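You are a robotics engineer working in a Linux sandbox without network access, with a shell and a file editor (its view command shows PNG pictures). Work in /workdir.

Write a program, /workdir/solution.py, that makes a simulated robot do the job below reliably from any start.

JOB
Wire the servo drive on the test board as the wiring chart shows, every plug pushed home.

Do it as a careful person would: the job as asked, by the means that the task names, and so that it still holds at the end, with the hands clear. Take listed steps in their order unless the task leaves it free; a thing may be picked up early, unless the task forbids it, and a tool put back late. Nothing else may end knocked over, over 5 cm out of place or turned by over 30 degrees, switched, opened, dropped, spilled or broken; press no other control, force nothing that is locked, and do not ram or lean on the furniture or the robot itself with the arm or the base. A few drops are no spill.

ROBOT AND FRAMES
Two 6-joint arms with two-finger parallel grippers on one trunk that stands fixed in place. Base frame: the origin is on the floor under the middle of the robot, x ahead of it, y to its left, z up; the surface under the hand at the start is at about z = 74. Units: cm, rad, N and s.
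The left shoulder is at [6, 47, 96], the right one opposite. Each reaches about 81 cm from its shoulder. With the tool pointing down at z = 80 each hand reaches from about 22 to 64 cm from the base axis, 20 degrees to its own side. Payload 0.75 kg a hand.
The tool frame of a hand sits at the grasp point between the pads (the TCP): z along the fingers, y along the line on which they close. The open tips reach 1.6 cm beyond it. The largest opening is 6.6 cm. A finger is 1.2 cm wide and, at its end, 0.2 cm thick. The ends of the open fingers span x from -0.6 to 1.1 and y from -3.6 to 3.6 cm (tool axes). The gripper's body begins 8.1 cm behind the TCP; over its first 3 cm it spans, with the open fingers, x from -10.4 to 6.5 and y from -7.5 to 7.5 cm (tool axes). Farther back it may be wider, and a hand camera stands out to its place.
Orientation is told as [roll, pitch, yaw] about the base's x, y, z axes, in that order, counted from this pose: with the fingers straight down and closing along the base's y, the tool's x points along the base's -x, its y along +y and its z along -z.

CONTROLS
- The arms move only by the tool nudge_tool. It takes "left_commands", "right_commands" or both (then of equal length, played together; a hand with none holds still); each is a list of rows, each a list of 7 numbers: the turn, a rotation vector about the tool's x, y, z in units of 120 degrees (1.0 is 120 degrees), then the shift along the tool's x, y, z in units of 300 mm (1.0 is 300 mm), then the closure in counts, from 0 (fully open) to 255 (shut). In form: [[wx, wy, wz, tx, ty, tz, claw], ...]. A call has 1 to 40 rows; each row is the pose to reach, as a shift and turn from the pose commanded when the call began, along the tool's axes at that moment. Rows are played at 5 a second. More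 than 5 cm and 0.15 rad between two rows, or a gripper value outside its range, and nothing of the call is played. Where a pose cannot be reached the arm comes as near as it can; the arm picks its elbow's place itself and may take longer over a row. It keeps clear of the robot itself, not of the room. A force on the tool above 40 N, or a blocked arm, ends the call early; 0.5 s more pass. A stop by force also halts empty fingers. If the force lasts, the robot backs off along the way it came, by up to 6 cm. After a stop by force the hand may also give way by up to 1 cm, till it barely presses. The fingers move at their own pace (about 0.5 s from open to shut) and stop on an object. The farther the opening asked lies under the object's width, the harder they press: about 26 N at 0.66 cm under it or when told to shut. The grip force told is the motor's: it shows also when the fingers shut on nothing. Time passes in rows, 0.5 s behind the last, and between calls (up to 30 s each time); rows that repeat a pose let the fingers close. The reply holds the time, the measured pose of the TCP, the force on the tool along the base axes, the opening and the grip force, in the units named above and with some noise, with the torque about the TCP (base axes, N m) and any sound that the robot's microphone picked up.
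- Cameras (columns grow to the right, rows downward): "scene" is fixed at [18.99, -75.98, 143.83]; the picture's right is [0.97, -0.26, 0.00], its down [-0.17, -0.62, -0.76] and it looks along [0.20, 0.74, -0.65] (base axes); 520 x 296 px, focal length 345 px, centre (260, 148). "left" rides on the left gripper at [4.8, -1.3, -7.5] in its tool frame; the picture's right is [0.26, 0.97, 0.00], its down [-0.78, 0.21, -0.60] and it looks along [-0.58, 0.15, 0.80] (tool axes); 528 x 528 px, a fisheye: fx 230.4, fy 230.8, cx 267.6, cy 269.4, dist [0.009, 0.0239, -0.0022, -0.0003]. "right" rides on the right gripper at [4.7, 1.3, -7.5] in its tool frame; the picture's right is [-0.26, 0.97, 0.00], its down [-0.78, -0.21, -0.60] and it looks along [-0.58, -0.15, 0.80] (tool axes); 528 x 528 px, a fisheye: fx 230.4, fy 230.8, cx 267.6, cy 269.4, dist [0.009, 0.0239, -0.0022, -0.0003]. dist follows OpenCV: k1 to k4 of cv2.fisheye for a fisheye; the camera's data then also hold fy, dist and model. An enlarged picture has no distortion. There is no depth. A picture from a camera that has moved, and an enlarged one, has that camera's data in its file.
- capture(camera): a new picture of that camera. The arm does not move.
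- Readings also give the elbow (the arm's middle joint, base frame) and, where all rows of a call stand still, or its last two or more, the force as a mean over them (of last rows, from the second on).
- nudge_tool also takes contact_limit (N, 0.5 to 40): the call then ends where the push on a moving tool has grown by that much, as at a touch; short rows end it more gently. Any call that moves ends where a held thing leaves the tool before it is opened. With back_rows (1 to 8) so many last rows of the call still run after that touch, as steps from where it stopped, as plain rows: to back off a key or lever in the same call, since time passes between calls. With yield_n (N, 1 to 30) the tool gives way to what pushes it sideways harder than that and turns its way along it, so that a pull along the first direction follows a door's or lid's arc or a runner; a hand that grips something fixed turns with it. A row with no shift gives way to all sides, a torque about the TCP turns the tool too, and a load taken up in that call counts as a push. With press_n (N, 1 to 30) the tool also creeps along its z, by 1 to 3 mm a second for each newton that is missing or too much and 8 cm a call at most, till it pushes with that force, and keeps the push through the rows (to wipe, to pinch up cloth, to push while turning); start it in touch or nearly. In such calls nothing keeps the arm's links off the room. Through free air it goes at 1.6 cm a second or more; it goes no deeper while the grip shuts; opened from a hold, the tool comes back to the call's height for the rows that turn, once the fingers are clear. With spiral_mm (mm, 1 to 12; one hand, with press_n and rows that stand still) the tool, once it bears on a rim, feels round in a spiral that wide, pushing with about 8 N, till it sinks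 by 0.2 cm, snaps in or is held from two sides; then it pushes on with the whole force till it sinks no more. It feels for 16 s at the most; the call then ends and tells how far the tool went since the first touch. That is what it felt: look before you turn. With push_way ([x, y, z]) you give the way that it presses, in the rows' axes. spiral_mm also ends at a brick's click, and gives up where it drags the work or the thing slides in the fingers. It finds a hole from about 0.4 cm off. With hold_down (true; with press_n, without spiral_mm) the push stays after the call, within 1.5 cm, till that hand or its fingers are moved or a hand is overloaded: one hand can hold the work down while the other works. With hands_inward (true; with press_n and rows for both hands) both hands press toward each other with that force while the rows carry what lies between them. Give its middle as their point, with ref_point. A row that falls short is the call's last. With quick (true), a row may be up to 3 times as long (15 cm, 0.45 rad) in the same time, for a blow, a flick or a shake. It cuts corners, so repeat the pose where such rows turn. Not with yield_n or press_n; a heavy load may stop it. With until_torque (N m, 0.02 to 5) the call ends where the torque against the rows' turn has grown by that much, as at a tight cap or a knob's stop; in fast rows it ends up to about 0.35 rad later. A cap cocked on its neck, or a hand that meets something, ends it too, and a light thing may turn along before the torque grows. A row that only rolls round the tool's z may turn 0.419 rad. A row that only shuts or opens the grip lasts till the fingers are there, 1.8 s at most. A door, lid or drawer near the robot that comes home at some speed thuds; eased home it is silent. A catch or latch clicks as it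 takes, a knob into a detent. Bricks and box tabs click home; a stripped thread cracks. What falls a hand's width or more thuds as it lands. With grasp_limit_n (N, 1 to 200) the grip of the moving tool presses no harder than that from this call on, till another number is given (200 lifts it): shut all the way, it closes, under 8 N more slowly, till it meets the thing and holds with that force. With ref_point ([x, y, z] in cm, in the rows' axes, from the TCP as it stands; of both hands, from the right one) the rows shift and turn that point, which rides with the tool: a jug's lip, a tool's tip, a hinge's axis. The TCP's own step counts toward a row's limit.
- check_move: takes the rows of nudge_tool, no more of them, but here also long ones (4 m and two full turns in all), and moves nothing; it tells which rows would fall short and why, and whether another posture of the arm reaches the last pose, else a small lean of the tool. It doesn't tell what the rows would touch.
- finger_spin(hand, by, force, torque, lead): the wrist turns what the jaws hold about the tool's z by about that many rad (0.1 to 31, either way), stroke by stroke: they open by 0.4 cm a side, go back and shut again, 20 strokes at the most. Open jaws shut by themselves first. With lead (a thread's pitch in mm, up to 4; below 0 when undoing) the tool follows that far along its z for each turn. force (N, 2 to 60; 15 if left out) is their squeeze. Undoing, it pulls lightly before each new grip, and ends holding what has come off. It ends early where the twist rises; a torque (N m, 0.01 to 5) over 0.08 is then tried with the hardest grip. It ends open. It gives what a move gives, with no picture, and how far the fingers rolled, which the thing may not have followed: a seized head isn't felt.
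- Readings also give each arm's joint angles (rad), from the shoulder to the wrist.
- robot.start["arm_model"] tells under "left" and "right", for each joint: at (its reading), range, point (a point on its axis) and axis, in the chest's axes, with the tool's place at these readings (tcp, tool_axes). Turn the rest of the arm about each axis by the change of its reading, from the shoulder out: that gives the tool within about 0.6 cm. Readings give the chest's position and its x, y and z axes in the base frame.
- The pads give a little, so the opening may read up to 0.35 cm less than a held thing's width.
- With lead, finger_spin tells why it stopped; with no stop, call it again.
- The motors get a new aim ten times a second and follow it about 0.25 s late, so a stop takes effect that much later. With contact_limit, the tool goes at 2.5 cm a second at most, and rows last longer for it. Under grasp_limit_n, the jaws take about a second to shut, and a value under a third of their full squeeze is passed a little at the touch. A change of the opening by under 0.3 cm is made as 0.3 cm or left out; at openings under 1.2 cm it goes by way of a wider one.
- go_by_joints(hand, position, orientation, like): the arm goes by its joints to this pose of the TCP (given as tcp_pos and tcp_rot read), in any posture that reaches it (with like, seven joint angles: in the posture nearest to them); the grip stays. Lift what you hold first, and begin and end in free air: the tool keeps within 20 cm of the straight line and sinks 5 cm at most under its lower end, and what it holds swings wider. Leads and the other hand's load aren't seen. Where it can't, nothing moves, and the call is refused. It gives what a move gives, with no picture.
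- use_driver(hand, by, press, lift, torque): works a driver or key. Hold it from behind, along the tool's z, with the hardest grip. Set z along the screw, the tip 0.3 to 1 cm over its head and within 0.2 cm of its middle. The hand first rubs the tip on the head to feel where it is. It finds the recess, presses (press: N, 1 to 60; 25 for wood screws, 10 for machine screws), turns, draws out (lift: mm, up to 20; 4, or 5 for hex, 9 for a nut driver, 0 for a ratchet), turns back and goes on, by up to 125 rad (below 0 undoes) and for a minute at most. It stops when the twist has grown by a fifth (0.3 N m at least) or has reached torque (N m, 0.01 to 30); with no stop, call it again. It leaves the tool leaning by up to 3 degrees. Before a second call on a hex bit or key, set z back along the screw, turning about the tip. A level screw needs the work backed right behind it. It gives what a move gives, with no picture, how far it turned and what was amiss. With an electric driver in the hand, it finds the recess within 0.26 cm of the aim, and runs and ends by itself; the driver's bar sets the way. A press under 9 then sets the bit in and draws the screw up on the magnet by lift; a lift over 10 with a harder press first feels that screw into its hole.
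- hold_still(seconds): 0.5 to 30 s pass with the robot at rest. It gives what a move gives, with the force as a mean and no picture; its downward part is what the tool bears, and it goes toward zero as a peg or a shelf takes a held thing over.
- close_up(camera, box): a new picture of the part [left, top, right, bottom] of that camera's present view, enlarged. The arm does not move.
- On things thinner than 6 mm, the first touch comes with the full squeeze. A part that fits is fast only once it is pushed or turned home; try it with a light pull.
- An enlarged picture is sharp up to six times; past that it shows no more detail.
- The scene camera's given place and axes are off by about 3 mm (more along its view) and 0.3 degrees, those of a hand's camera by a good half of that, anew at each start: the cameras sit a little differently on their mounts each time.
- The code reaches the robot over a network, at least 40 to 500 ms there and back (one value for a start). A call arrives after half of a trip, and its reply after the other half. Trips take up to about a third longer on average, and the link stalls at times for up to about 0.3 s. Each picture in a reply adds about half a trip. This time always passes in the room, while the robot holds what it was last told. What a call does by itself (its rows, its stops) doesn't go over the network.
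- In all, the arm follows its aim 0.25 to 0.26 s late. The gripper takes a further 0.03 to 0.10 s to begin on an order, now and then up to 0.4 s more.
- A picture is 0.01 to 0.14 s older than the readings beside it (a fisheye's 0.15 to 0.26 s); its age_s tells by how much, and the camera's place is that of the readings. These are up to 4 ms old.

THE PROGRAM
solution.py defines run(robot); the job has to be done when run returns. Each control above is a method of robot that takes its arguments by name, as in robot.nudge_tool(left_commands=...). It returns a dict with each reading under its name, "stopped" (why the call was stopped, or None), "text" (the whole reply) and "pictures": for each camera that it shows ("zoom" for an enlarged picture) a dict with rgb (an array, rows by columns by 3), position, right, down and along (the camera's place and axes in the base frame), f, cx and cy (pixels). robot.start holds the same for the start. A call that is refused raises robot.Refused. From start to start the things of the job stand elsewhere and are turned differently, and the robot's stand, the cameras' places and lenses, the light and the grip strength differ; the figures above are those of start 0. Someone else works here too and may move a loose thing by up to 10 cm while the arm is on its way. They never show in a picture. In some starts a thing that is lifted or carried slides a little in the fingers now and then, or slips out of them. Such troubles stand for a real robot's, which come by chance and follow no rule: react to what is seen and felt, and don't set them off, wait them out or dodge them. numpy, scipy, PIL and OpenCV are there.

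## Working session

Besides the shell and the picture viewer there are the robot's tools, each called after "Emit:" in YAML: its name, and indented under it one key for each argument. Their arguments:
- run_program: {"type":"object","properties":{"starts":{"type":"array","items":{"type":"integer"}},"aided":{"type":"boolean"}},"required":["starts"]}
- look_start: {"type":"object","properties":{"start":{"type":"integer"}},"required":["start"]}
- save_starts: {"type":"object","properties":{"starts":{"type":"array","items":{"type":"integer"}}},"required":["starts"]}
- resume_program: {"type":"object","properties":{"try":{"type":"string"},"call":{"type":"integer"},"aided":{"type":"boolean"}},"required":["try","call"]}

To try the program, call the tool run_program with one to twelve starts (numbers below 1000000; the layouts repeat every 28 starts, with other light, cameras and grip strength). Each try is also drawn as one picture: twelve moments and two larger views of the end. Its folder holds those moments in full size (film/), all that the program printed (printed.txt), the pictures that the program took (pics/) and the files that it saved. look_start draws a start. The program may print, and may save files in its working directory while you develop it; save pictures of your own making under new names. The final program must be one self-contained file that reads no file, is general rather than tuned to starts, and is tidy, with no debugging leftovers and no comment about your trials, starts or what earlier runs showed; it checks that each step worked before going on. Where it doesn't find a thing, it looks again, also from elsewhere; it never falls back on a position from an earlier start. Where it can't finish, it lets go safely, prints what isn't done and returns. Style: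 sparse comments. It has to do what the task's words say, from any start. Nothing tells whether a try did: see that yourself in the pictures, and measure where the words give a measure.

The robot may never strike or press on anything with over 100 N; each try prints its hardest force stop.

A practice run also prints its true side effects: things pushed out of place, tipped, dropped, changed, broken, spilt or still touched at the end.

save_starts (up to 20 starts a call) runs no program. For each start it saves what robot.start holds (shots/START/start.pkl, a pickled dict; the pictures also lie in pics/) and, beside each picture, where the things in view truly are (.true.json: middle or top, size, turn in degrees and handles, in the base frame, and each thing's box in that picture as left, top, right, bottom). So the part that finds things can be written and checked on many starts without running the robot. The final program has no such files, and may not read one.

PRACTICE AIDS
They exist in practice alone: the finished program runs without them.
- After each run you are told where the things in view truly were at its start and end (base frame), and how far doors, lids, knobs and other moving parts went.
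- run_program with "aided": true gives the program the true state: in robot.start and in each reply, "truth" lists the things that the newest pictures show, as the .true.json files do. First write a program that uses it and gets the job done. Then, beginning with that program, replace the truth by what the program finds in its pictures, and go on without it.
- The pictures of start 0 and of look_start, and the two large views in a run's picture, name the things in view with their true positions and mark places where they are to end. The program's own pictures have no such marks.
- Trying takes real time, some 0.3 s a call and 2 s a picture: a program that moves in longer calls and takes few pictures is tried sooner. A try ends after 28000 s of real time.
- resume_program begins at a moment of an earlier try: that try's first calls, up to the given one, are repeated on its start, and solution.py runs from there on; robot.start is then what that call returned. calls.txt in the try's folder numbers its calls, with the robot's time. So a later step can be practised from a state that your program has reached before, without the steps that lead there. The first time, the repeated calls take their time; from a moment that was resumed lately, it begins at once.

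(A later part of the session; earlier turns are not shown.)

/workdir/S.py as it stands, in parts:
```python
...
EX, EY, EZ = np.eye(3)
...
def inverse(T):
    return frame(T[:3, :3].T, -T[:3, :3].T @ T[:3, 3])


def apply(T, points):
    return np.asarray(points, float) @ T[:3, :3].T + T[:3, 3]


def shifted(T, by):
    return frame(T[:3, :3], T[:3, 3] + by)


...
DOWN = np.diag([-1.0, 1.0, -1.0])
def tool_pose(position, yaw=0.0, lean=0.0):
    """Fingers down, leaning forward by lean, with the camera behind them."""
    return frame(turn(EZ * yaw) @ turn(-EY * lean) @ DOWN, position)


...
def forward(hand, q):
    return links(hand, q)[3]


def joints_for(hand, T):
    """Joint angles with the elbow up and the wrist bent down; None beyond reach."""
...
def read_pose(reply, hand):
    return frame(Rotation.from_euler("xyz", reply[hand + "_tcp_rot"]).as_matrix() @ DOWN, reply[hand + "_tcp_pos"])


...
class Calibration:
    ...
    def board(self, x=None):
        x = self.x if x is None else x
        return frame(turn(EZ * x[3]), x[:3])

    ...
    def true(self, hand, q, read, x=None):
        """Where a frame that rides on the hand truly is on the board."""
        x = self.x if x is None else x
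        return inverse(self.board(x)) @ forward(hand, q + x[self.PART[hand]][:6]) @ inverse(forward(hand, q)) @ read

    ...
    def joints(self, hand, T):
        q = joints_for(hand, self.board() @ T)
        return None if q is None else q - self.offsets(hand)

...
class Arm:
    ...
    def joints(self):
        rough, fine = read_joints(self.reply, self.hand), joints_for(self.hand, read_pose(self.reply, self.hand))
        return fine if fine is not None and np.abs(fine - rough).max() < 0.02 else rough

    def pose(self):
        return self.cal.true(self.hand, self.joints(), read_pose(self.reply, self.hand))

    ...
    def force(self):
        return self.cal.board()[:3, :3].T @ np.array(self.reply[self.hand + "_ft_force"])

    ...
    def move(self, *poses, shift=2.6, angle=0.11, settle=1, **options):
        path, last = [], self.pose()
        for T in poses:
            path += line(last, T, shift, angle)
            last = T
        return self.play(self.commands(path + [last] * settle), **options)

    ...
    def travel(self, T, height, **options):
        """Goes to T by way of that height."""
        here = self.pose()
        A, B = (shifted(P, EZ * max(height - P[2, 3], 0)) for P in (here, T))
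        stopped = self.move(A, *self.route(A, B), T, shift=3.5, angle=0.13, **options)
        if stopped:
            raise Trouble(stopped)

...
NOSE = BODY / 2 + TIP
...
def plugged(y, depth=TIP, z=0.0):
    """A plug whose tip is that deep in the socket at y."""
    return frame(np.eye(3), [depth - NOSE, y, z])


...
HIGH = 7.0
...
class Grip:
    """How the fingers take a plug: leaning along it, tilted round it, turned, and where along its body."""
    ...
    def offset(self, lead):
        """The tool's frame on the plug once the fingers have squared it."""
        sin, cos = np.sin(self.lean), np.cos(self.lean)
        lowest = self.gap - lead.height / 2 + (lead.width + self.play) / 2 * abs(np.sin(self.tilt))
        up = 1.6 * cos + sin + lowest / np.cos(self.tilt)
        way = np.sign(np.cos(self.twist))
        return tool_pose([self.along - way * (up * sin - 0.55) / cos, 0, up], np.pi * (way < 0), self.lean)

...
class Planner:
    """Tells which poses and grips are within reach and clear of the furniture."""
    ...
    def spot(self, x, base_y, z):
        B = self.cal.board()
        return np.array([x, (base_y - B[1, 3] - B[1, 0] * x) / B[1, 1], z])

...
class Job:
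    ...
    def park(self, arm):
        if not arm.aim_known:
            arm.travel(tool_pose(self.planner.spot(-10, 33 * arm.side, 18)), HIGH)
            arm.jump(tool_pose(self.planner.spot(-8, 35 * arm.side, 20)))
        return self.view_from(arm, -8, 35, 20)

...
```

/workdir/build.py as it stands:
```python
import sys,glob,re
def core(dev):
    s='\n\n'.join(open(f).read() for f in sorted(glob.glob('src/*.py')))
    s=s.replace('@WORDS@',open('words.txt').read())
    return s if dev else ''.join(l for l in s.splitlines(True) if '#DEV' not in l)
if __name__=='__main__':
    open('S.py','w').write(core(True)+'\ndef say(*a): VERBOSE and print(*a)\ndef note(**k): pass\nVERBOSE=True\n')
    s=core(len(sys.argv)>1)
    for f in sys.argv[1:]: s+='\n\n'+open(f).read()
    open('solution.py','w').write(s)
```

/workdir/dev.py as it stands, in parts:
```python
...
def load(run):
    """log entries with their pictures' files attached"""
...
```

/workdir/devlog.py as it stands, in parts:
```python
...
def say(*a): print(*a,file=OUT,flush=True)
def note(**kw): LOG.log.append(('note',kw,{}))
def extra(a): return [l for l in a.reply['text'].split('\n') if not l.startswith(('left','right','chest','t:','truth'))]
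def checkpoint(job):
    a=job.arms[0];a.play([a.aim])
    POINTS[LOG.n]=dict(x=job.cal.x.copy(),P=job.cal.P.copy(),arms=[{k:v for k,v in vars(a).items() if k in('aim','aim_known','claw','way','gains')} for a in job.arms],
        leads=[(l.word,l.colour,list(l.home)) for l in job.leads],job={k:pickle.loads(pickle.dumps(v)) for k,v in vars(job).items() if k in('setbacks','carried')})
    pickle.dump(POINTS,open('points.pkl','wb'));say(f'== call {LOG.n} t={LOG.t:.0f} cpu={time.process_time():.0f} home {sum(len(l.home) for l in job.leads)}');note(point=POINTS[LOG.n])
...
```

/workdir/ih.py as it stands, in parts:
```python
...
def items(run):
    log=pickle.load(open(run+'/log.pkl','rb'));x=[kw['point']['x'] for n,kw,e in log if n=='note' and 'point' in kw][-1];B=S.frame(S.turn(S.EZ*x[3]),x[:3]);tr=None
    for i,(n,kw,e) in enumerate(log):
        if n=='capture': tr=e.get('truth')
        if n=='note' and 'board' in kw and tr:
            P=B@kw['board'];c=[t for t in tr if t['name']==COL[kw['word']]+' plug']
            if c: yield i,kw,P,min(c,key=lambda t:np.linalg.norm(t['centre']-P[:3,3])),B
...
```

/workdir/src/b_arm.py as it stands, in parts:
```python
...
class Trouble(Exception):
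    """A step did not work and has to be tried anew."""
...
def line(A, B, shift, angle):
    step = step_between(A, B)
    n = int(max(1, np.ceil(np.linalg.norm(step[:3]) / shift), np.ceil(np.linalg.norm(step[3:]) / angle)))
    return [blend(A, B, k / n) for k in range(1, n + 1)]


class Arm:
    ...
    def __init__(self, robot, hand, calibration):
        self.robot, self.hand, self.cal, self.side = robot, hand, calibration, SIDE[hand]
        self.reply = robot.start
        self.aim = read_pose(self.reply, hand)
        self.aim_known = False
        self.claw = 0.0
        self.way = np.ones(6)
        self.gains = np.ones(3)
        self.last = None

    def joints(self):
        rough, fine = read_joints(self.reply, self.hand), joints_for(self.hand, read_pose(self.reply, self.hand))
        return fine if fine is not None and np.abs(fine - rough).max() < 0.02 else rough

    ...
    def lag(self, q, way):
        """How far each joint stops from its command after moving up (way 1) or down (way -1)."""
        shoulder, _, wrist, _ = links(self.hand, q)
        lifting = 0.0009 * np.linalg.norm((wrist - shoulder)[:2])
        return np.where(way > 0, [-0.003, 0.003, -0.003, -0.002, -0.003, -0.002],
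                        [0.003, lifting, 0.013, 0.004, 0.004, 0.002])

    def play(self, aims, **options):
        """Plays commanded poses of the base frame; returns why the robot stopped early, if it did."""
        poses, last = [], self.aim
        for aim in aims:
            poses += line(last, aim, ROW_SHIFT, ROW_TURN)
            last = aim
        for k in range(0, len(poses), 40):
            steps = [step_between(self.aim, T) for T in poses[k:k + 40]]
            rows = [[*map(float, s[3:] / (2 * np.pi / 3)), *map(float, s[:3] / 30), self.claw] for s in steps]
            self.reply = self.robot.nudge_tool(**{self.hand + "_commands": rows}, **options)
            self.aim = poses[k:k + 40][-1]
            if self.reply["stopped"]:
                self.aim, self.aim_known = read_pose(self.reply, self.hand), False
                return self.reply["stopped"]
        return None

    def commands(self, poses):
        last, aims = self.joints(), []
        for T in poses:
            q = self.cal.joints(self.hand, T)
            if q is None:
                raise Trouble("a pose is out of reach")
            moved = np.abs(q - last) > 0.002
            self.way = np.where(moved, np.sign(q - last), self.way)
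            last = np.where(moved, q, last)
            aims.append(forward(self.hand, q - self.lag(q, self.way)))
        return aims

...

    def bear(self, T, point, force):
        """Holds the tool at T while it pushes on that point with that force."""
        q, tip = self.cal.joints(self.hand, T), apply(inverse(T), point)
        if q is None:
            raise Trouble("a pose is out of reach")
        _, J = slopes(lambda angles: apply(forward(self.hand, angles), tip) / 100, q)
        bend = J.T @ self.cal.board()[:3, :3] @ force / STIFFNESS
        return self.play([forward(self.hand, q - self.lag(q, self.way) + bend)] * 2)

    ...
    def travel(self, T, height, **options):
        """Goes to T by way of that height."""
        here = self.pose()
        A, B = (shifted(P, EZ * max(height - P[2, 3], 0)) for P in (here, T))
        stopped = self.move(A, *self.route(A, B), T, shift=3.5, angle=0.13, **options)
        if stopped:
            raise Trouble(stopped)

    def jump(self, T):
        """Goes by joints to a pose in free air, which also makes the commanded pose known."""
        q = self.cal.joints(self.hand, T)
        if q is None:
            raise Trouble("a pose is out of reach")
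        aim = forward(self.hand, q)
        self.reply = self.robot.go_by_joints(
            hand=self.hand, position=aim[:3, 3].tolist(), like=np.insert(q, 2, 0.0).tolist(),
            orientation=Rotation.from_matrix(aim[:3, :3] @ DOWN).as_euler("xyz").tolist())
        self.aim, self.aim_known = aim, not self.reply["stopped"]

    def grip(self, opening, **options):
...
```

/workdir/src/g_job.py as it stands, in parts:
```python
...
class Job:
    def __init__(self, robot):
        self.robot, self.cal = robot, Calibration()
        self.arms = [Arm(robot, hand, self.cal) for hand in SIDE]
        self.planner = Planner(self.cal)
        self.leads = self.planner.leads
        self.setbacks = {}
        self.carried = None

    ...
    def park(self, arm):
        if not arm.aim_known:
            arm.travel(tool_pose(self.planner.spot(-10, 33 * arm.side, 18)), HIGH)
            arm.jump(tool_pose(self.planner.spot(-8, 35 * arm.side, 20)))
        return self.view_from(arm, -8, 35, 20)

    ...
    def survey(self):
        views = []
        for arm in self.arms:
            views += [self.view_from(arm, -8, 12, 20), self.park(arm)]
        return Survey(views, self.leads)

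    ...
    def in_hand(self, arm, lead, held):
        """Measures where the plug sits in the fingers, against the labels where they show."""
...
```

```bash
cd /workdir && cat > exp.py <<'E'
def work(job):
    lead=job.leads[1];g=Grip(0.4);np.set_printoptions(precision=1)
    for arm,y in ((job.arms[1],0.0),(job.arms[0],25.87)):
        at=lambda d:plugged(y,d)@g.offset(lead)
        def tell(w,d):
            e=arm.joints()-joints_for(arm.hand,arm.aim);say(w,1000*e,'mm',10*(arm.pose()[:3,3]-at(d)[:3,3]),arm.force())
        arm.travel(at(-4),7)
        for sp in (0.6,0.6,0.6,0.2,0.2,0.2,0.08,0.08,0.08):
            arm.move(at(-4.5));arm.move(at(-2.5),shift=0.6,settle=0);arm.move(at(-1.5),shift=sp);tell(f'A{sp}',-1.5)
        for d in np.arange(-1.4,-0.2,0.1):
            arm.move(at(d),settle=0);tell('B',d)
        for k in range(2):
            arm.reply=job.robot.hold_still(seconds=2);tell('C',d)
        for d in np.arange(d,0.1,0.03):
            arm.move(at(d),settle=0);tell('D',d)
        job.park(arm)
Job.work=work
E
python3 build.py devlog.py exp.py
```

```text
(no output)
```

Emit:
run_program:
  starts: [3,16]

```text
start 3: the program ran to its end; ended at 198 s after 146 calls; force stops 0; side effects: none; picture: runs/016_start3/film.png
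truly, at the start (base frame, cm): black lead middle [40.3, 9.7, 74.3]; black plug middle [38.7, 28.9, 74.7], turned 4.0 degrees; black plug middle [41.7, -9.6, 74.7], turned -175.0 degrees; yellow lead middle [32.9, -6.3, 74.3]; yellow plug middle [29.7, 12.8, 74.7], turned 9.0 degrees; yellow plug middle [36.0, -25.3, 74.7], turned -171.0 degrees; blue lead middle [39.9, -6.3, 74.4]; blue plug middle [37.7, 12.9, 74.8], turned 6.0 degrees; blue plug middle [41.8, -25.6, 74.8], turned -174.0 degrees; green lead middle [31.0, -13.6, 74.4]; green plug middle [28.7, 5.8, 74.8], turned 6.0 degrees; green plug middle [33.1, -33.1, 74.8], turned -174.0 degrees; red lead middle [26.8, 2.2, 74.3]; red plug middle [28.6, 28.2, 74.8], turned -4.0 degrees; red plug middle [24.8, -23.9, 74.8], turned 176.0 degrees; wiring chart middle [68.7, -4.0, 87.3], turned -88.0 degrees
truly, at the end (base frame, cm): black lead middle [40.3, 9.7, 74.3]; black plug middle [38.7, 28.9, 74.7], turned 4.0 degrees; black plug middle [41.7, -9.6, 74.7], turned -175.0 degrees; yellow lead middle [32.9, -6.3, 74.3]; yellow plug middle [29.7, 12.8, 74.7], turned 9.0 degrees; yellow plug middle [36.0, -25.3, 74.7], turned -171.0 degrees; blue lead middle [39.9, -6.3, 74.4]; blue plug middle [37.7, 12.9, 74.8], turned 6.0 degrees; blue plug middle [41.8, -25.6, 74.8], turned -174.0 degrees; green lead middle [31.0, -13.6, 74.4]; green plug middle [28.7, 5.8, 74.8], turned 6.0 degrees; green plug middle [33.1, -33.1, 74.8], turned -174.0 degrees; red lead middle [26.8, 2.2, 74.3]; red plug middle [28.6, 28.2, 74.8], turned -4.0 degrees; red plug middle [24.8, -23.9, 74.8], turned 176.0 degrees
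Not done: the black lead is not home in a POWER socket.
Not done: the black lead is not home in a POWER socket.
Not done: the yellow lead is not home in a SENSOR socket.
Not done: the yellow lead is not home in a SENSOR socket.
Not done: the red lead is not home in a LAMP socket.
Not done: the red lead is not home in a LAMP socket.
Not done: the green lead is not home in a KEYS socket.
Not done: the green lead is not home in a KEYS socket.
Not done: the blue lead is not home in a PEDAL socket.
Not done: the blue lead is not home in a PEDAL socket.

start 16: the program ran to its end; ended at 207 s after 146 calls; force stops 0; side effects: none; picture: runs/016_start16/film.png
truly, at the start (base frame, cm): black lead middle [40.9, 9.8, 74.3]; black plug middle [40.0, 29.1, 74.7], turned 2.0 degrees; black plug middle [41.7, -9.5, 74.7], turned -178.0 degrees; yellow lead middle [38.6, -8.1, 74.3]; yellow plug middle [39.1, 11.2, 74.7], turned -2.0 degrees; yellow plug middle [38.0, -27.4, 74.7], turned 178.0 degrees; blue lead middle [35.5, 8.7, 74.4]; blue plug middle [35.5, 28.1, 74.8], turned 0.0 degrees; blue plug middle [35.3, -10.6, 74.8], turned 180.0 degrees; green lead middle [28.2, -10.8, 74.4]; green plug middle [27.6, 8.8, 74.8], turned 1.0 degrees; green plug middle [28.5, -30.4, 74.8], turned -179.0 degrees; red lead middle [24.3, 5.7, 74.3]; red plug middle [24.7, 31.8, 74.8], turned -1.0 degrees; red plug middle [23.7, -20.5, 74.8], turned 179.0 degrees; wiring chart middle [68.9, -5.4, 87.3], turned -90.0 degrees
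truly, at the end (base frame, cm): black lead middle [40.9, 9.8, 74.3]; black plug middle [40.0, 29.1, 74.7], turned 2.0 degrees; black plug middle [41.7, -9.5, 74.7], turned -178.0 degrees; yellow lead middle [38.6, -8.1, 74.3]; yellow plug middle [39.1, 11.2, 74.7], turned -2.0 degrees; yellow plug middle [38.0, -27.4, 74.7], turned 178.0 degrees; blue lead middle [35.5, 8.7, 74.4]; blue plug middle [35.5, 28.1, 74.8], turned 0.0 degrees; blue plug middle [35.3, -10.6, 74.8], turned 180.0 degrees; green lead middle [28.2, -10.8, 74.4]; green plug middle [27.6, 8.8, 74.8], turned 1.0 degrees; green plug middle [28.5, -30.4, 74.8], turned -179.0 degrees; red lead middle [24.3, 5.7, 74.3]; red plug middle [24.7, 31.8, 74.8], turned -1.0 degrees; red plug middle [23.7, -20.5, 74.8], turned 179.0 degrees; wiring chart middle [68.9, -5.4, 87.3], turned -90.0 degrees
Not done: the black lead is not home in a POWER socket.
Not done: the black lead is not home in a POWER socket.
Not done: the yellow lead is not home in a SENSOR socket.
Not done: the yellow lead is not home in a SENSOR socket.
Not done: the red lead is not home in a LAMP socket.
Not done: the red lead is not home in a LAMP socket.
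Not done: the green lead is not home in a KEYS socket.
Not done: the green lead is not home in a KEYS socket.
Not done: the blue lead is not home in a PEDAL socket.
Not done: the blue lead is not home in a PEDAL socket.
```

```bash
cd /workdir && tail -n +7 runs/016_start3/o.txt; tail -n +7 runs/016_start16/o.txt | head -36
```

```text
A0.6 [ 3.6  3.6 18.4 -1.9 -5.8  4.6] mm [-1.  -0.8 -2. ] [ -9.  -13.    1.8]
A0.6 [ 2.8  9.2  6.9 -1.   0.5 -0.4] mm [ 0.2  0.  -1.9] [ -9.  -12.    1.6]
A0.6 [ 3.7  5.2 12.  -1.1 -0.8  1.8] mm [-0.6 -0.2 -1.1] [ -8.2 -12.2   2.1]
A0.2 [ 3.7  6.3 14.2 -1.  -5.8  0. ] mm [-0.7  0.  -2.3] [ -9.3 -12.3   1.6]
A0.2 [ 6.2 11.1  4.7 -2.4  4.2  4.4] mm [-1.2  0.9 -2.3] [ -8.7 -13.1   1.2]
A0.2 [  2.2   2.5  21.3  -0.5 -11.3   4.1] mm [-0.7 -0.8 -2.2] [ -7.8 -10.9   1.5]
A0.08 [ 4.3 11.5  3.2 -1.4  6.1  2.6] mm [-0.4  0.1 -2.2] [ -9.1 -11.    2.3]
A0.08 [ 1.8  3.4 17.6 -1.  -4.4 -3.5] mm [-0.3 -1.4 -1.7] [ -9.6 -13.    2.1]
A0.08 [ 2.5  5.2 12.7 -1.7 -0.6  2.1] mm [-0.1 -0.9 -1.3] [ -9.3 -12.    3.4]
B [ 2.7  6.7 12.6 -2.2 -1.8  3.2] mm [-0.2 -0.8 -2.1] [ -8.9 -13.2   2.6]
B [ 2.8  5.9 12.1 -1.8 -1.2  0.7] mm [-0.2 -0.6 -1.5] [ -8.6 -12.8   1.1]
B [ 2.7  6.1 11.6 -1.8 -1.   0.6] mm [-0.1 -0.6 -1.5] [ -9.5 -12.9   2.7]
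B [ 2.9  5.1 13.  -2.1 -1.2  1. ] mm [-0.3 -0.7 -1.2] [ -9.3 -11.9   1.6]
B [ 2.6  6.4 13.6 -2.9 -2.3  3.7] mm [-0.1 -1.  -2.1] [ -9.6 -12.5   2. ]
B [ 4.1  5.  14.9 -3.2 -1.7  5.2] mm [-0.9 -0.7 -1.7] [ -9.2 -13.4   1. ]
B [ 4.1  5.2 16.7 -3.8 -3.6  6.2] mm [-1.  -0.9 -2.3] [ -9.5 -13.6   2. ]
B [ 3.5  4.8 16.  -3.6 -2.7  5.2] mm [-0.7 -1.  -1.9] [ -9.9 -13.    1.8]
B [ 5.   2.7 20.2 -4.5 -4.1  7.8] mm [-1.7 -1.  -1.9] [ -8.7 -12.9   2.4]
B [ 3.3  4.1 16.  -2.7 -3.9  4.3] mm [-0.6 -0.7 -1.5] [ -8.3 -12.6   2.6]
B [ 5.   6.2 14.6 -4.3 -2.1  7. ] mm [-1.3 -0.4 -2.3] [ -9.3 -13.    2.8]
B [ 4.2  6.3 14.1 -4.2 -2.   6.1] mm [-0.8 -0.6 -2.2] [ -8.8 -12.4   2.7]
C [ 4.3  6.6 13.5 -4.1 -1.6  6.1] mm [-0.8 -0.5 -2.2] [ -9.7 -13.6   2.4]
C [ 4.3  6.6 13.5 -4.1 -1.6  6.1] mm [-0.8 -0.5 -2.2] [ -9.4 -13.    2. ]
D [ 2.2 50.3 14.8 -1.2 -3.1  0.1] mm [-0.1 -0.8 -1.1] [ 5.8  8.4 -4.9]
D [ 2.5 49.7 15.6 -1.3 -3.3  0.6] mm [-0.3 -0.8 -1. ] [ 4.7  4.8 -4.6]
D [ 2.9 49.1 17.  -1.6 -3.7  1.3] mm [-0.6 -0.8 -1. ] [ 0.9  3.6 -5. ]
D [ 3.4 48.3 18.3 -1.8 -4.   2. ] mm [-0.9 -0.8 -0.9] [ 2.1  3.  -4.6]
D [ 2.6 48.  18.9 -1.8 -4.5  1.4] mm [-0.6 -1.1 -0.9] [-1.6  0.4 -5.4]
D [ 1.1  2.3 18.4 -2.8 -5.8  0.8] mm [ 0.3 -1.5 -1.2] [-4.2 -5.9  2.2]
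D [ 1.5  1.8 20.4 -3.3 -7.2  1.8] mm [ 0.  -1.6 -1.5] [-3.  -5.9  3. ]
D [ 1.9  1.1 21.8 -3.5 -7.6  2.6] mm [-0.3 -1.6 -1.5] [-5.7 -7.3  3. ]
D [ 3.2  1.7 22.6 -5.  -6.6  5. ] mm [-0.9 -1.7 -2. ] [-7.4 -9.5  3. ]
D [ 3.6  1.  24.  -5.3 -7.1  5.8] mm [-1.2 -1.7 -2. ] [ -6.6 -10.7   2.8]
D [ 3.8  3.1 20.9 -6.3 -8.8  6.3] mm [-0.7 -0.9 -2.2] [ -9.  -12.9   1.2]
D [ 4.4  2.8 21.6 -6.5 -8.9  7. ] mm [-1.  -0.8 -2.2] [-10.4 -12.7   1.8]
D [ 4.1  3.8 20.7 -6.5 -9.1  6.8] mm [-0.8 -0.8 -2.5] [ -9.1 -13.7   1.9]
D [  3.2   4.9  19.5  -6.1 -10.1   3.9] mm [-0.3 -0.8 -2.8] [ -8.6 -12.6   2.2]
A0.6 [ 0.5  2.3 12.9 -9.5 -5.7 11.7] mm [1.4 0.5 0.6] [-6.8  5.3  3. ]
A0.6 [ 0.7  2.6 11.9  5.5 -5.8 -8.3] mm [ 0.6 -0.3  0.3] [-7.2  5.1  2.9]
A0.6 [ 0.7  3.9  7.9  8.9  5.9 -6.5] mm [ 1.2 -0.4  0.5] [-6.3  5.5  4. ]
A0.2 [ 0.5  1.  13.3 -7.5 -5.7  7.9] mm [1.3 0.4 1. ] [-6.3  5.8  2.6]
A0.2 [ 1.6  3.4  9.2  3.8 -0.1 -3.5] mm [ 0.9 -0.   0.5] [-7.   5.2  1.9]
A0.2 [ 0.6  3.3  9.5  6.   3.9 -0.9] mm [ 1.1 -0.3  0.5] [-6.9  4.   4. ]
A0.08 [ 2.4  4.7  5.3  9.7  4.5 -5.1] mm [ 1.1 -0.5  0.6] [-7.3  4.7  2.1]
A0.08 [ 3.5  1.8 14.9 -4.8  0.2  9.8] mm [-0.6  0.9  0. ] [-6.4  4.9  4.9]
A0.08 [ 6.2  5.5  7.5 -4.9  6.6 14.1] mm [ 0.8 -1.7  0.3] [-6.8  4.3  3.3]
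B [ 5.4  5.8 -4.8 -6.4  2.7  9.3] mm [ 0.1 -1.2 -0.6] [-0.4 -2.1  3.6]
B [ 5.   3.8  1.  -5.7 -0.5  7.4] mm [-1.3 -0.4 -1.1] [-0.4 -0.2  4.1]
B [ 3.2  4.3 11.1  0.1 -1.9 -0.8] mm [ 0.2 -0.3 -0.2] [-8.   5.4  3.2]
B [ 2.   4.2  7.2  5.6  1.1 -7.9] mm [ 1.2 -0.5  0.6] [-7.3  5.4  1.8]
B [ 3.3  2.9  0.7 -4.  -1.2  5.4] mm [-0.3  0.1 -0.5] [-1.4  0.   3.1]
B [ 2.6  3.7 11.2 -1.  -1.9 -0.4] mm [ 0.5 -0.1  0.1] [-7.6  5.7  3.1]
B [ 2.7  1.9 11.9  0.2 -1.1 -1.6] mm [0.2 0.  0.6] [-7.3  4.7  2.4]
B [ 3.1  1.7 10.4  2.3  0.6 -3.6] mm [ 0.4 -0.3  1. ] [-6.9  4.5  3.2]
B [ 3.   1.3 12.6 -1.3  2.3  1.8] mm [ 0.4 -0.6  0.9] [-6.8  3.2  4.1]
B [ 3.   1.8 14.   1.  -5.4  0.1] mm [-0.2 -0.4  0.3] [-6.7  6.   2.7]
B [ 2.5  1.8 12.3  3.2 -4.2 -2.6] mm [ 0.2 -0.5  0.6] [-6.7  5.1  2.3]
B [ 1.5  2.6 10.3 10.3 -2.9 -3. ] mm [ 0.8 -0.3  0.7] [-7.5  4.9  1.8]
C [ 1.5  2.6 10.3 10.3 -2.9 -3. ] mm [ 0.8 -0.3  0.7] [-7.   5.4  3.3]
C [ 1.5  2.6 10.3 10.3 -2.9 -3. ] mm [ 0.8 -0.3  0.7] [-7.8  5.6  1.9]
D [ 2.   2.2  0.9 -7.8 -2.5  5.7] mm [-0.2  1.8 -0.3] [ 0.6 -1.   2.3]
D [ 1.8  3.9  8.1  6.7  4.  -2.3] mm [0.6 0.3 0.4] [-6.6  3.7  2.4]
D [ 1.7  3.4 -1.6  2.3  2.4 -2.2] mm [ 0.   0.7 -0.4] [ 1.5 -2.1  2.5]
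D [ -0.4   2.7  13.6   9.2  -1.8 -11.5] mm [ 0.3 -0.  -0.1] [-6.6  4.1  1.5]
D [-2.3  1.6  7.5 11.8  3.2 -9. ] mm [ 0.8 -0.9  1.6] [-5.9  6.1  2.8]
D [ 2.4  3.6 -1.1 -0.7  1.2  5.1] mm [-1.4 -1.8 -0.5] [-1.5 -0.4  3.9]
D [ 3.8  5.5  9.7  5.4 -0.9 -1.4] mm [-0.1 -0.7 -0.5] [-5.6  4.9  2.7]
D [ 2.1  5.5 -2.1  6.4  0.5  1.4] mm [-0.9  1.4 -1.5] [ 1.2 -1.9  3.2]
D [2.4 4.9 1.  8.2 6.2 1.9] mm [-1.9  1.7 -2. ] [ 0.5 -0.5  3.5]
D [ 2.5  3.9 14.1  5.9 -1.  -0.6] mm [-0.1 -0.5 -0.5] [-5.9  5.   3.2]
D [ 3.2  4.3  8.5  1.7 -4.1  0.7] mm [ 1.5 -1.2  0.7] [-7.2  5.2  3.2]
D [ 2.6  5.2  2.1 -4.  -2.7  8. ] mm [-1.8  1.8 -2.2] [-0.7 -1.2  3.5]
D [ 2.9  3.6 11.9 -3.7  2.3  6.2] mm [ 0.   0.8 -0.1] [-6.4  5.9  2. ]
D [ 3.3  2.8 12.5 -2.   7.9  7.7] mm [-0.2  0.4  0.1] [-6.1  5.3  2.5]
END t=198 calls 146
A0.6 [  0.6   7.1  16.3   2.  -10.1  -1.7] mm [ 0.  -0.8 -3.4] [ -8.3 -12.    2.5]
A0.6 [ 2.7  8.5 10.5  2.5 -4.7  0.5] mm [-0.5  0.3 -2.6] [ -8.1 -12.8   1.1]
A0.6 [ 1.3  7.3 11.4  0.5  0.3  4. ] mm [ 0.1 -1.3 -2.2] [ -8.3 -12.7   1.6]
A0.2 [  0.3   2.4  22.5   3.8 -10.6  -1.7] mm [-0.7 -1.7 -2.7] [ -7.9 -12.9   2.7]
A0.2 [  0.5   5.4  17.4   3.  -11.5  -2.6] mm [ 0.  -0.6 -2.8] [ -7.9 -13.4   1.2]
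A0.2 [ 1.2  6.7 13.5  1.6 -1.4  1.9] mm [-0.2 -1.4 -2.5] [ -8.8 -12.2   2.3]
A0.08 [ 0.7  7.8 10.2  4.1 -0.7 -4.4] mm [ 0.1 -0.9 -2.3] [ -8.4 -13.3   1.9]
A0.08 [ 1.9  7.1 12.9 -0.2  0.3 -4.9] mm [-0.3 -1.5 -2.5] [ -9.  -13.2   2.4]
A0.08 [-1.8  6.9 11.8  6.1 -0.5 -7.6] mm [ 0.7 -2.  -2.4] [ -9.3 -13.1   1.8]
B [-4.6  5.4 15.9  6.  -2.4 -2.5] mm [-0.3 -1.7 -2.4] [-6.3 -9.9  2.4]
B [-3.3  5.4 14.5  4.9 -3.7 -3.6] mm [-0.4 -0.7 -1.9] [ -8.  -12.3   2.1]
B [-1.8  6.3 10.6  5.2  0.  -9.1] mm [-0.8  0.1 -1.3] [ -8.6 -12.8   1.6]
B [ 0.2  9.   9.6  5.1  0.4 -6.6] mm [ 0.9 -1.6 -2.6] [ -8.7 -12.8   2. ]
B [-0.6 47.7 14.6  2.2  5.3 -5.4] mm [ 1.6 -1.9  0.2] [ 3.6  5.6 -4.4]
B [-4.3 -0.8 17.7 -2.7 -3.9 -0.1] mm [0.7 0.3 1. ] [-1.  -0.7  3.1]
B [ -2.9   2.7  21.3  -1.2 -13.2   2.9] mm [-0.9 -0.2 -2.2] [-7.1 -9.7  2.5]
B [ -1.8   3.4  23.8  -2.4 -12.5   5.6] mm [-1.7 -0.7 -3.3] [ -9.1 -12.4   1.8]
B [ -0.4   1.5  27.2  -2.9 -13.5   2.1] mm [ 0.1 -2.9 -3.2] [ -7.7 -10.8   2.2]
B [  0.2  -0.1  27.8  -1.1 -16.    1.4] mm [-0.2 -2.  -2.5] [ -9.2 -13.6   1.6]
B [ -1.5   1.1  24.7  -0.4 -14.7  -1.1] mm [ 0.8 -2.2 -2.3] [ -8.9 -13.1   1.6]
B [ -5.8   2.4  23.9  -1.7 -12.7   1.4] mm [ 0.1 -2.  -2.8] [ -8.7 -13.5   1.6]
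C [ -5.8   2.4  23.9  -1.7 -12.7   1.4] mm [ 0.1 -2.  -2.8] [ -8.3 -13.7   1.5]
C [ -5.8   2.4  23.9  -1.7 -12.7   1.4] mm [ 0.1 -2.  -2.8] [ -7.9 -13.5   2.4]
D [ -5.8   2.4  23.9  -1.7 -12.7   1.4] mm [ 0.1 -2.  -2.8] [ -8.3 -13.6   2.2]
D [ -5.4   1.8  25.2  -2.  -13.1   2.2] mm [-0.2 -2.  -2.8] [ -8.5 -13.3   1.2]
D [ -4.9   1.1  26.4  -2.3 -13.5   2.9] mm [-0.5 -2.  -2.8] [ -9.6 -12.9   2.3]
D [ -4.1   2.5  26.   -2.6 -14.1   4.1] mm [-0.8 -1.7 -3.4] [ -9.5 -13.6   2.2]
D [ -3.8   2.4  25.1  -2.5 -13.    4.1] mm [-0.9 -1.5 -3.1] [ -8.1 -12.9   1.9]
D [ -3.1   2.   25.1  -2.5 -12.4   4.6] mm [-1.2 -1.3 -2.9] [ -8.5 -12.3   1.9]
D [ -2.7   1.4  26.3  -2.8 -12.8   5.4] mm [-1.5 -1.3 -2.9] [ -9.  -13.3   1.9]
D [-2.4  4.1 20.6 -2.1 -9.9  4.4] mm [-1.2 -0.6 -2.8] [ -8.6 -13.2   0.5]
D [ -1.8   3.7  21.3  -2.3 -10.    5.1] mm [-1.5 -0.5 -2.8] [ -7.7 -11.8   2.5]
D [ -1.4   3.1  22.5  -2.5 -10.4   5.9] mm [-1.8 -0.5 -2.8] [ -7.9 -12.3   1.4]
D [ -1.1   3.5  22.5  -1.2 -10.7  -1. ] mm [ 0.6 -2.6 -3.1] [ -9.5 -12.6   1.9]
D [ -4.8   3.   23.   -2.4 -11.   -4. ] mm [-0.3 -1.8 -2.9] [ -8.2 -12.3   2.2]
D [ -4.3   2.4  24.3  -2.7 -11.4  -3.2] mm [-0.6 -1.8 -2.9] [ -8.5 -14.    2.6]
```

```bash
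cd /workdir && python3 - <<'E'
import pickle,numpy as np,S
np.set_printoptions(precision=0,suppress=True,linewidth=220)
R=pickle.load(open('rows15.pkl','rb'))
last={}
for r in R[3]:
    h=r['h'];prev=last.get(h,r['qs'][0]);last[h]=r['qs'][-1]
    if not (119<r['i']<136 or 284<r['i']<300): continue
    qs=np.vstack([prev,r['qs']])
    print(r['i'],h[0],'q',np.round(1000*r['q']),'err',1000*(r['q']-qs[-1]),r['e'][h+'_ft_force'],r['e'][h+'_tcp_pos'])
    print('     j0',1000*np.diff(qs[:,0])[-6:],'j1',1000*np.diff(qs[:,1])[-6:],'j2',1000*np.diff(qs[:,2])[-6:])
E
```

```text
120 l q [ 650.  426. 2005. -354.  508.  969.] err [  5.  19. -15.  21.  16. -13.] [2.5, -1.3, 5.2] [41.4, 24.33, 78.94]
     j0 [-0.  0.  0.] j1 [73. -0.  0.] j2 [13.  0. -0.]
124 l q [ 632.  451. 1946. -267.  571.  877.] err [ 8. 22. -0.  3.  7. 10.] [-7.9, 3.9, 2.5] [41.99, 24.17, 78.92]
     j0 [-21.] j1 [22.] j2 [-73.]
125 l q [ 606.  486. 1885. -240.  595.  823.] err [ 5. 27. -6. 11. 10. -3.] [-4.9, 3.4, 3.3] [43.66, 24.16, 78.79]
     j0 [ -5. -10.  -9.   0.] j1 [22.  4.  4.  0.] j2 [-27. -14. -15.  -0.]
126 l q [ 627.  453. 1946. -257.  575.  859.] err [ -1.  68. -19.  13.   9.  -4.] [7.4, -5.8, -5.1] [41.97, 24.35, 78.79]
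     j0 [27.] j1 [-73.] j2 [74.]
127 l q [ 604.  451. 1887. -238.  604.  818.] err [ 6. 36. -5.  9. 10. -0.] [-4.9, 4.6, 0.1] [43.95, 24.05, 80.24]
     j0 [-10.  -7.  -6.  -6.   0.] j1 [32. -1. -1. -1. -0.] j2 [-42. -10. -10. -10.   0.]
128 l q [ 628.  451. 1953. -272.  559.  870.] err [  5.  56. -18.   4.   9.   4.] [6.3, -4.0, -2.3] [42.04, 24.34, 78.78]
     j0 [26.] j1 [-20.] j2 [79.]
129 l q [ 603.  484. 1896. -245.  583.  826.] err [ 9. 27. -2.  7.  5.  6.] [-7.4, 4.7, 2.9] [43.55, 24.36, 78.64]
     j0 [ -9. -10. -10.   0.] j1 [56.  3.  3. -0.] j2 [-44. -14. -14.  -0.]
130 l q [ 626.  448. 1955. -254.  571.  853.] err [  2.  65. -14.  15.   7.  -7.] [8.3, -5.6, -6.2] [41.78, 24.5, 78.8]
     j0 [30.] j1 [-74.] j2 [71.]
131 l q [ 599.  444. 1895. -232.  599.  810.] err [ 5. 33. -1. 15.  7. -4.] [-6.6, 3.6, 0.0] [43.88, 24.27, 80.3]
     j0 [-8. -7. -7. -7.  0.] j1 [30. -0. -0. -0.  0.] j2 [-38. -11. -11. -12.  -0.]
132 l q [ 592.  493. 1878. -236.  584.  805.] err [ 8. 26.  0. 15.  5.  0.] [-7.9, 3.1, 5.2] [44.19, 24.42, 78.64]
     j0 [-1. -3. -3. -3.  0.] j1 [36.  6.  7.  7. -0.] j2 [-15.  -1.  -1.  -1.   0.]
133 l q [ 592.  496. 1875. -236.  589.  800.] err [16. 28.  4. 16. 11. -2.] [-13.2, 3.0, 5.0] [44.2, 24.43, 78.59]
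     j0 [-8.  0.] j1 [0. 0.] j2 [-7.  0.]
134 l q [ 592.  497. 1865. -232.  607.  794.] err [21. 45. -1. 16. 14. -1.] [-12.5, 2.9, -0.8] [44.23, 24.44, 78.72]
     j0 [-5.  0.] j1 [-16.   0.] j2 [-5.  0.]
135 l q [ 589.  497. 1863. -225.  613.  788.] err [22. 58.  2. 20.  7. -2.] [-11.5, -0.4, -2.6] [44.25, 24.53, 78.76]
     j0 [-5.  0.] j1 [-14.   0.] j2 [-5.  0.]
285 r q [ 708.  433. 1860. -301.  697.  913.] err [ -5.  14.   1.  16.   5. -11.] [1.5, 1.8, 4.1] [41.85, -21.31, 81.57]
     j0 [1. 1. 1. 1. 1. 0.] j1 [-12. -12. -12. -12. -11.  73.] j2 [21. 21. 21. 21. 20. 13.]
286 r q [ 709.  506. 1869. -331.  625.  949.] err [ -4.  19.  -3.  23.   7. -21.] [0.8, 1.1, 3.9] [41.79, -21.3, 78.42]
     j0 [0. 0. 0.] j1 [67.  0.  0.] j2 [13.  0.  0.]
290 r q [ 687.  525. 1818. -259.  671.  870.] err [ 3. 18. 13.  1. -3.  5.] [-7.6, -5.1, 2.7] [42.45, -21.24, 78.49]
     j0 [-29.] j1 [21.] j2 [-66.]
291 r q [ 661.  555. 1758. -235.  700.  821.] err [ 2. 18.  9.  9.  4. -3.] [-8.2, -5.8, 2.7] [44.01, -21.22, 78.52]
     j0 [-6. -6. -6. -6.  0.] j1 [19.  4.  4.  4. -0.] j2 [-14. -14. -14. -15.   0.]
292 r q [ 688.  524. 1811. -245.  690.  855.] err [ -3.  60.  -7.  18.  11. -10.] [8.4, 6.3, -4.1] [42.29, -21.13, 78.66]
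     j0 [32.] j1 [-73.] j2 [69.]
293 r q [ 664.  546. 1757. -236.  707.  819.] err [ 3. 18. 13. 11. -1. -3.] [-7.4, -4.5, 1.1] [43.99, -21.12, 78.92]
     j0 [-12.  -6.  -6.  -6.   0.] j1 [24. 37.  2.  2. -0.] j2 [-33. -13. -13. -14.   0.]
294 r q [ 684.  518. 1811. -239.  693.  847.] err [ -7.  58.  -5.  21.   8. -16.] [9.0, 6.2, -4.4] [42.39, -21.22, 78.9]
     j0 [30.] j1 [-68.] j2 [72.]
295 r q [ 664.  543. 1754. -231.  712.  815.] err [ 2. 18. 11. 14. -1. -5.] [-8.3, -5.3, 2.1] [44.01, -21.06, 79.13]
     j0 [-15.  -5.  -5.  -5.   0.] j1 [57.  2.  3.  3. -0.] j2 [-32. -14. -14. -14.   0.]
296 r q [ 686.  521. 1808. -243.  695.  852.] err [ -5.  62.  -8.  17.   9. -11.] [8.3, 6.1, -4.7] [42.38, -21.18, 78.84]
     j0 [30.] j1 [-66.] j2 [73.]
297 r q [ 663.  545. 1750. -225.  720.  810.] err [ 2. 22.  8. 14.  6. -9.] [-3.7, -3.1, 2.8] [43.96, -21.08, 79.09]
     j0 [-14.  -5.  -5.  -5.  -0.] j1 [25. 36.  1.  2. -0.] j2 [-34. -13. -13. -13.   0.]
298 r q [ 654.  552. 1727. -224.  730.  801.] err [ 1. 55.  7. 15.  5. -3.] [-2.0, -0.5, -5.3] [44.69, -21.05, 79.36]
     j0 [-3. -1. -1. -1. -1.  0.] j1 [ 17. -38.  -2.  -2.  -2.   0.] j2 [-9. -3. -3. -4. -4.  0.]
299 r q [ 654.  552. 1726. -223.  731.  799.] err [10. 54. 13. 17.  6. -3.] [-3.1, 2.2, -5.7] [44.71, -21.04, 79.38]
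     j0 [-9.  0.] j1 [ 0. -0.] j2 [-7.  0.]
```

```bash
cd /workdir && python3 - <<'E'
s=open('src/b_arm.py').read()
s=s.replace('''        self.aim = read_pose(self.reply, hand)
        self.aim_known = False
        self.claw = 0.0
''','''        self.partner = None
        self.lose_aim(self.reply)
        self.claw = 0.0
''').replace('''        self.reply = robot.start
        self.partner = None
        self.lose_aim(self.reply)
''','''        self.partner = None
        self.lose_aim(robot.start)
''')
s=s.replace('''    def joints(self):
''','''    def lose_aim(self, reply):
        """After a stop the commanded pose is only roughly known, till the next jump."""
        self.reply, self.aim, self.aim_known = reply, read_pose(reply, self.hand), False
        self.goal = self.farthest = self.joints()

    def take(self, reply):
        self.reply = reply
        if reply["stopped"]:
            self.lose_aim(reply)
            self.partner.lose_aim(reply)
        return reply["stopped"]

    def joints(self):
''',1)
s=s.replace('''            self.reply = self.robot.nudge_tool(**{self.hand + "_commands": rows}, **options)
            self.aim = poses[k:k + 40][-1]
            if self.reply["stopped"]:
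                self.aim, self.aim_known = read_pose(self.reply, self.hand), False
                return self.reply["stopped"]
''','''            if self.take(self.robot.nudge_tool(**{self.hand + "_commands": rows}, **options)):
                return self.reply["stopped"]
            self.aim = poses[k:k + 40][-1]
''')
a=s.index('    def commands(self, poses):');b=s.index('    def bear(')
s=s[:a]+'''    def command(self, T):
        q = self.cal.joints(self.hand, T)
        if q is None:
            raise Trouble("a pose is out of reach")
        ahead = (q - self.farthest) * self.way
        self.way = np.where(ahead < -0.005, -self.way, self.way)
        self.farthest = np.where((ahead > 0) | (ahead < -0.005), q, self.farthest)
        self.goal = q
        return q - self.lag(q, self.way)

    def move(self, *poses, shift=2.6, angle=0.11, settle=1, **options):
        path, last = [], self.cal.true(self.hand, self.goal, forward(self.hand, self.goal))
        for T in poses:
            path += line(last, T, shift, angle)
            last = T
        return self.play([forward(self.hand, self.command(T)) for T in path + [last] * settle], **options)

'''+s[b:]
s=s.replace('''        q, tip = self.cal.joints(self.hand, T), apply(inverse(T), point)
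        if q is None:
            raise Trouble("a pose is out of reach")
''','''        q, tip = self.cal.joints(self.hand, T), apply(inverse(T), point)
        if q is None:
            raise Trouble("a pose is out of reach")
        self.goal = self.farthest = q
''')
s=s.replace('''        self.reply = self.robot.go_by_joints(
            hand=self.hand, position=aim[:3, 3].tolist(), like=np.insert(q, 2, 0.0).tolist(),
            orientation=Rotation.from_matrix(aim[:3, :3] @ DOWN).as_euler("xyz").tolist())
        self.aim, self.aim_known = aim, not self.reply["stopped"]
''','''        if not self.take(self.robot.go_by_joints(
                hand=self.hand, position=aim[:3, 3].tolist(), like=np.insert(q, 2, 0.0).tolist(),
                orientation=Rotation.from_matrix(aim[:3, :3] @ DOWN).as_euler("xyz").tolist())):
            self.aim, self.aim_known = aim, True
            self.goal = self.farthest = self.joints()

    def regain_aim(self):
        if not self.aim_known:
            self.jump(shifted(self.pose(), EZ))
''')
s=s.replace('''        here = self.pose()
        A, B = (shifted''','''        self.regain_aim()
        here = self.pose()
        A, B = (shifted''')
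open('src/b_arm.py','w').write(s)
s=open('src/g_job.py').read()
s=s.replace('''        self.planner = Planner(self.cal)
''','''        self.arms[0].partner, self.arms[1].partner = self.arms[::-1]
        self.planner = Planner(self.cal)
''')
s=s.replace('''        if not arm.aim_known:
            arm.travel(tool_pose(self.planner.spot(-10, 33 * arm.side, 18)), HIGH)
            arm.jump(tool_pose(self.planner.spot(-8, 35 * arm.side, 20)))
''','')
open('src/g_job.py','w').write(s)
s=open('devlog.py').read()
s=s.replace("'aim','aim_known',","'aim','aim_known','goal','farthest',").replace("'t:','truth'","'t:','truth','stops so far'")
open('devlog.py','w').write(s)
E
cat > exp.py <<'E'
def plug_in(self,arm,lead,held,y):
    arm.travel(plugged(y,-2.5,3.0)@inverse(held),HIGH-1,settle=0)
    off=np.zeros(3)
    tool=lambda d,dy=0,dz=0:shifted(plugged(y+dy,d,dz)@inverse(held),off)
    tip=lambda:apply(arm.pose()@held,NOSE*EX)-[0,y,0]
    def land(dy,dz):
        arm.regain_aim()
        for k in range(3):
            arm.move(tool(-2.5,dy,dz+1),tool(-1.5,dy,dz),tool(-0.45,dy,dz),shift=0.7);m=(tip()-[0,dy,dz])*[0,1,1];off[:]-=m*(1 if np.abs(m).max()>0.15 else 0.5)
            if np.abs(m).max()<0.08: break
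        return k
    def measure():
        nonlocal held
        arm.move(tool(-2.5,0,1));arm.regain_aim();arm.move(tool(-2.0),settle=2);held=self.in_hand(arm,lead,held)
    measure()
    for dy,dz in ((0,0),(0.12,0),(-0.12,0),(0,0.12),(0,-0.12),(0.24,0),(-0.24,0),(0,0.24),(0,-0.24),(0,0.4),(0,-0.4)):
        k=land(dy,dz);o=[tip()];arm.move(tool(0.2,dy,dz),shift=0.3);o.append(tip())
        for F in (3,6,9):
            arm.bear(tool(max(0.3,tip()[0]),dy,dz),np.array([0,y,0]),F*EX);o.append(tip())
        say((dy,dz),k,*o,extra(arm));arm.move(tool(-1.5,dy,dz),shift=0.6)
    measure()
    for dy,dz in ((0.3,0),(0,0.35),(0,-0.3),(-0.25,0.25)):
        land(dy,dz);arm.move(tool(0,dy,dz),shift=0.3);t=tip();t0=arm.reply['t']
        way=arm.aim[:3,:3].T@self.cal.board()[:3,0]
        arm.play([arm.aim]*2,press_n=9,spiral_mm=5,push_way=way.tolist());say('SPIRAL',t,tip(),round(arm.reply['t']-t0,1),arm.force(),extra(arm))
        arm.lose_aim(arm.reply);arm.move(tool(-2,0,0),shift=0.6);measure()
    raise SystemExit
Job.plug_in=plug_in
_choose=Job.choose
def choose(self,survey):
    t=self.robot.start['left_tcp_pos'][0];want=PICK[round(t,0)] if round(t,0) in PICK else 'yellow'
    survey.plugs={l:f for l,f in survey.plugs.items() if l.colour==want};return _choose(self,survey)
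Job.choose=choose
_main=main
def main(robot):
    try: _main(robot)
    except SystemExit: pass
E
python3 - <<'E'
import pickle
d={s:round(pickle.load(open(f'/workdir/shots/{s}/start.pkl','rb'))['left_tcp_pos'][0]) for s in range(28)};print(d)
used={};
for s,c in zip((3,16,8,13,19,25,26,9,14,24),('yellow','black','red','blue','green','red','black','blue','yellow','green')):
    if d[s] not in used: used[d[s]]=c;print(s,c)
open('/workdir/exp.py','a').write(f'PICK={used}\n')
E
python3 build.py devlog.py exp.py
```

```text
{0: 35, 1: 31, 2: 28, 3: 34, 4: 43, 5: 30, 6: 28, 7: 30, 8: 30, 9: 35, 10: 33, 11: 33, 12: 31, 13: 32, 14: 33, 15: 26, 16: 33, 17: 36, 18: 28, 19: 28, 20: 28, 21: 38, 22: 34, 23: 28, 24: 28, 25: 33, 26: 31, 27: 33}
3 yellow
16 black
8 red
13 blue
19 green
26 black
9 blue
```

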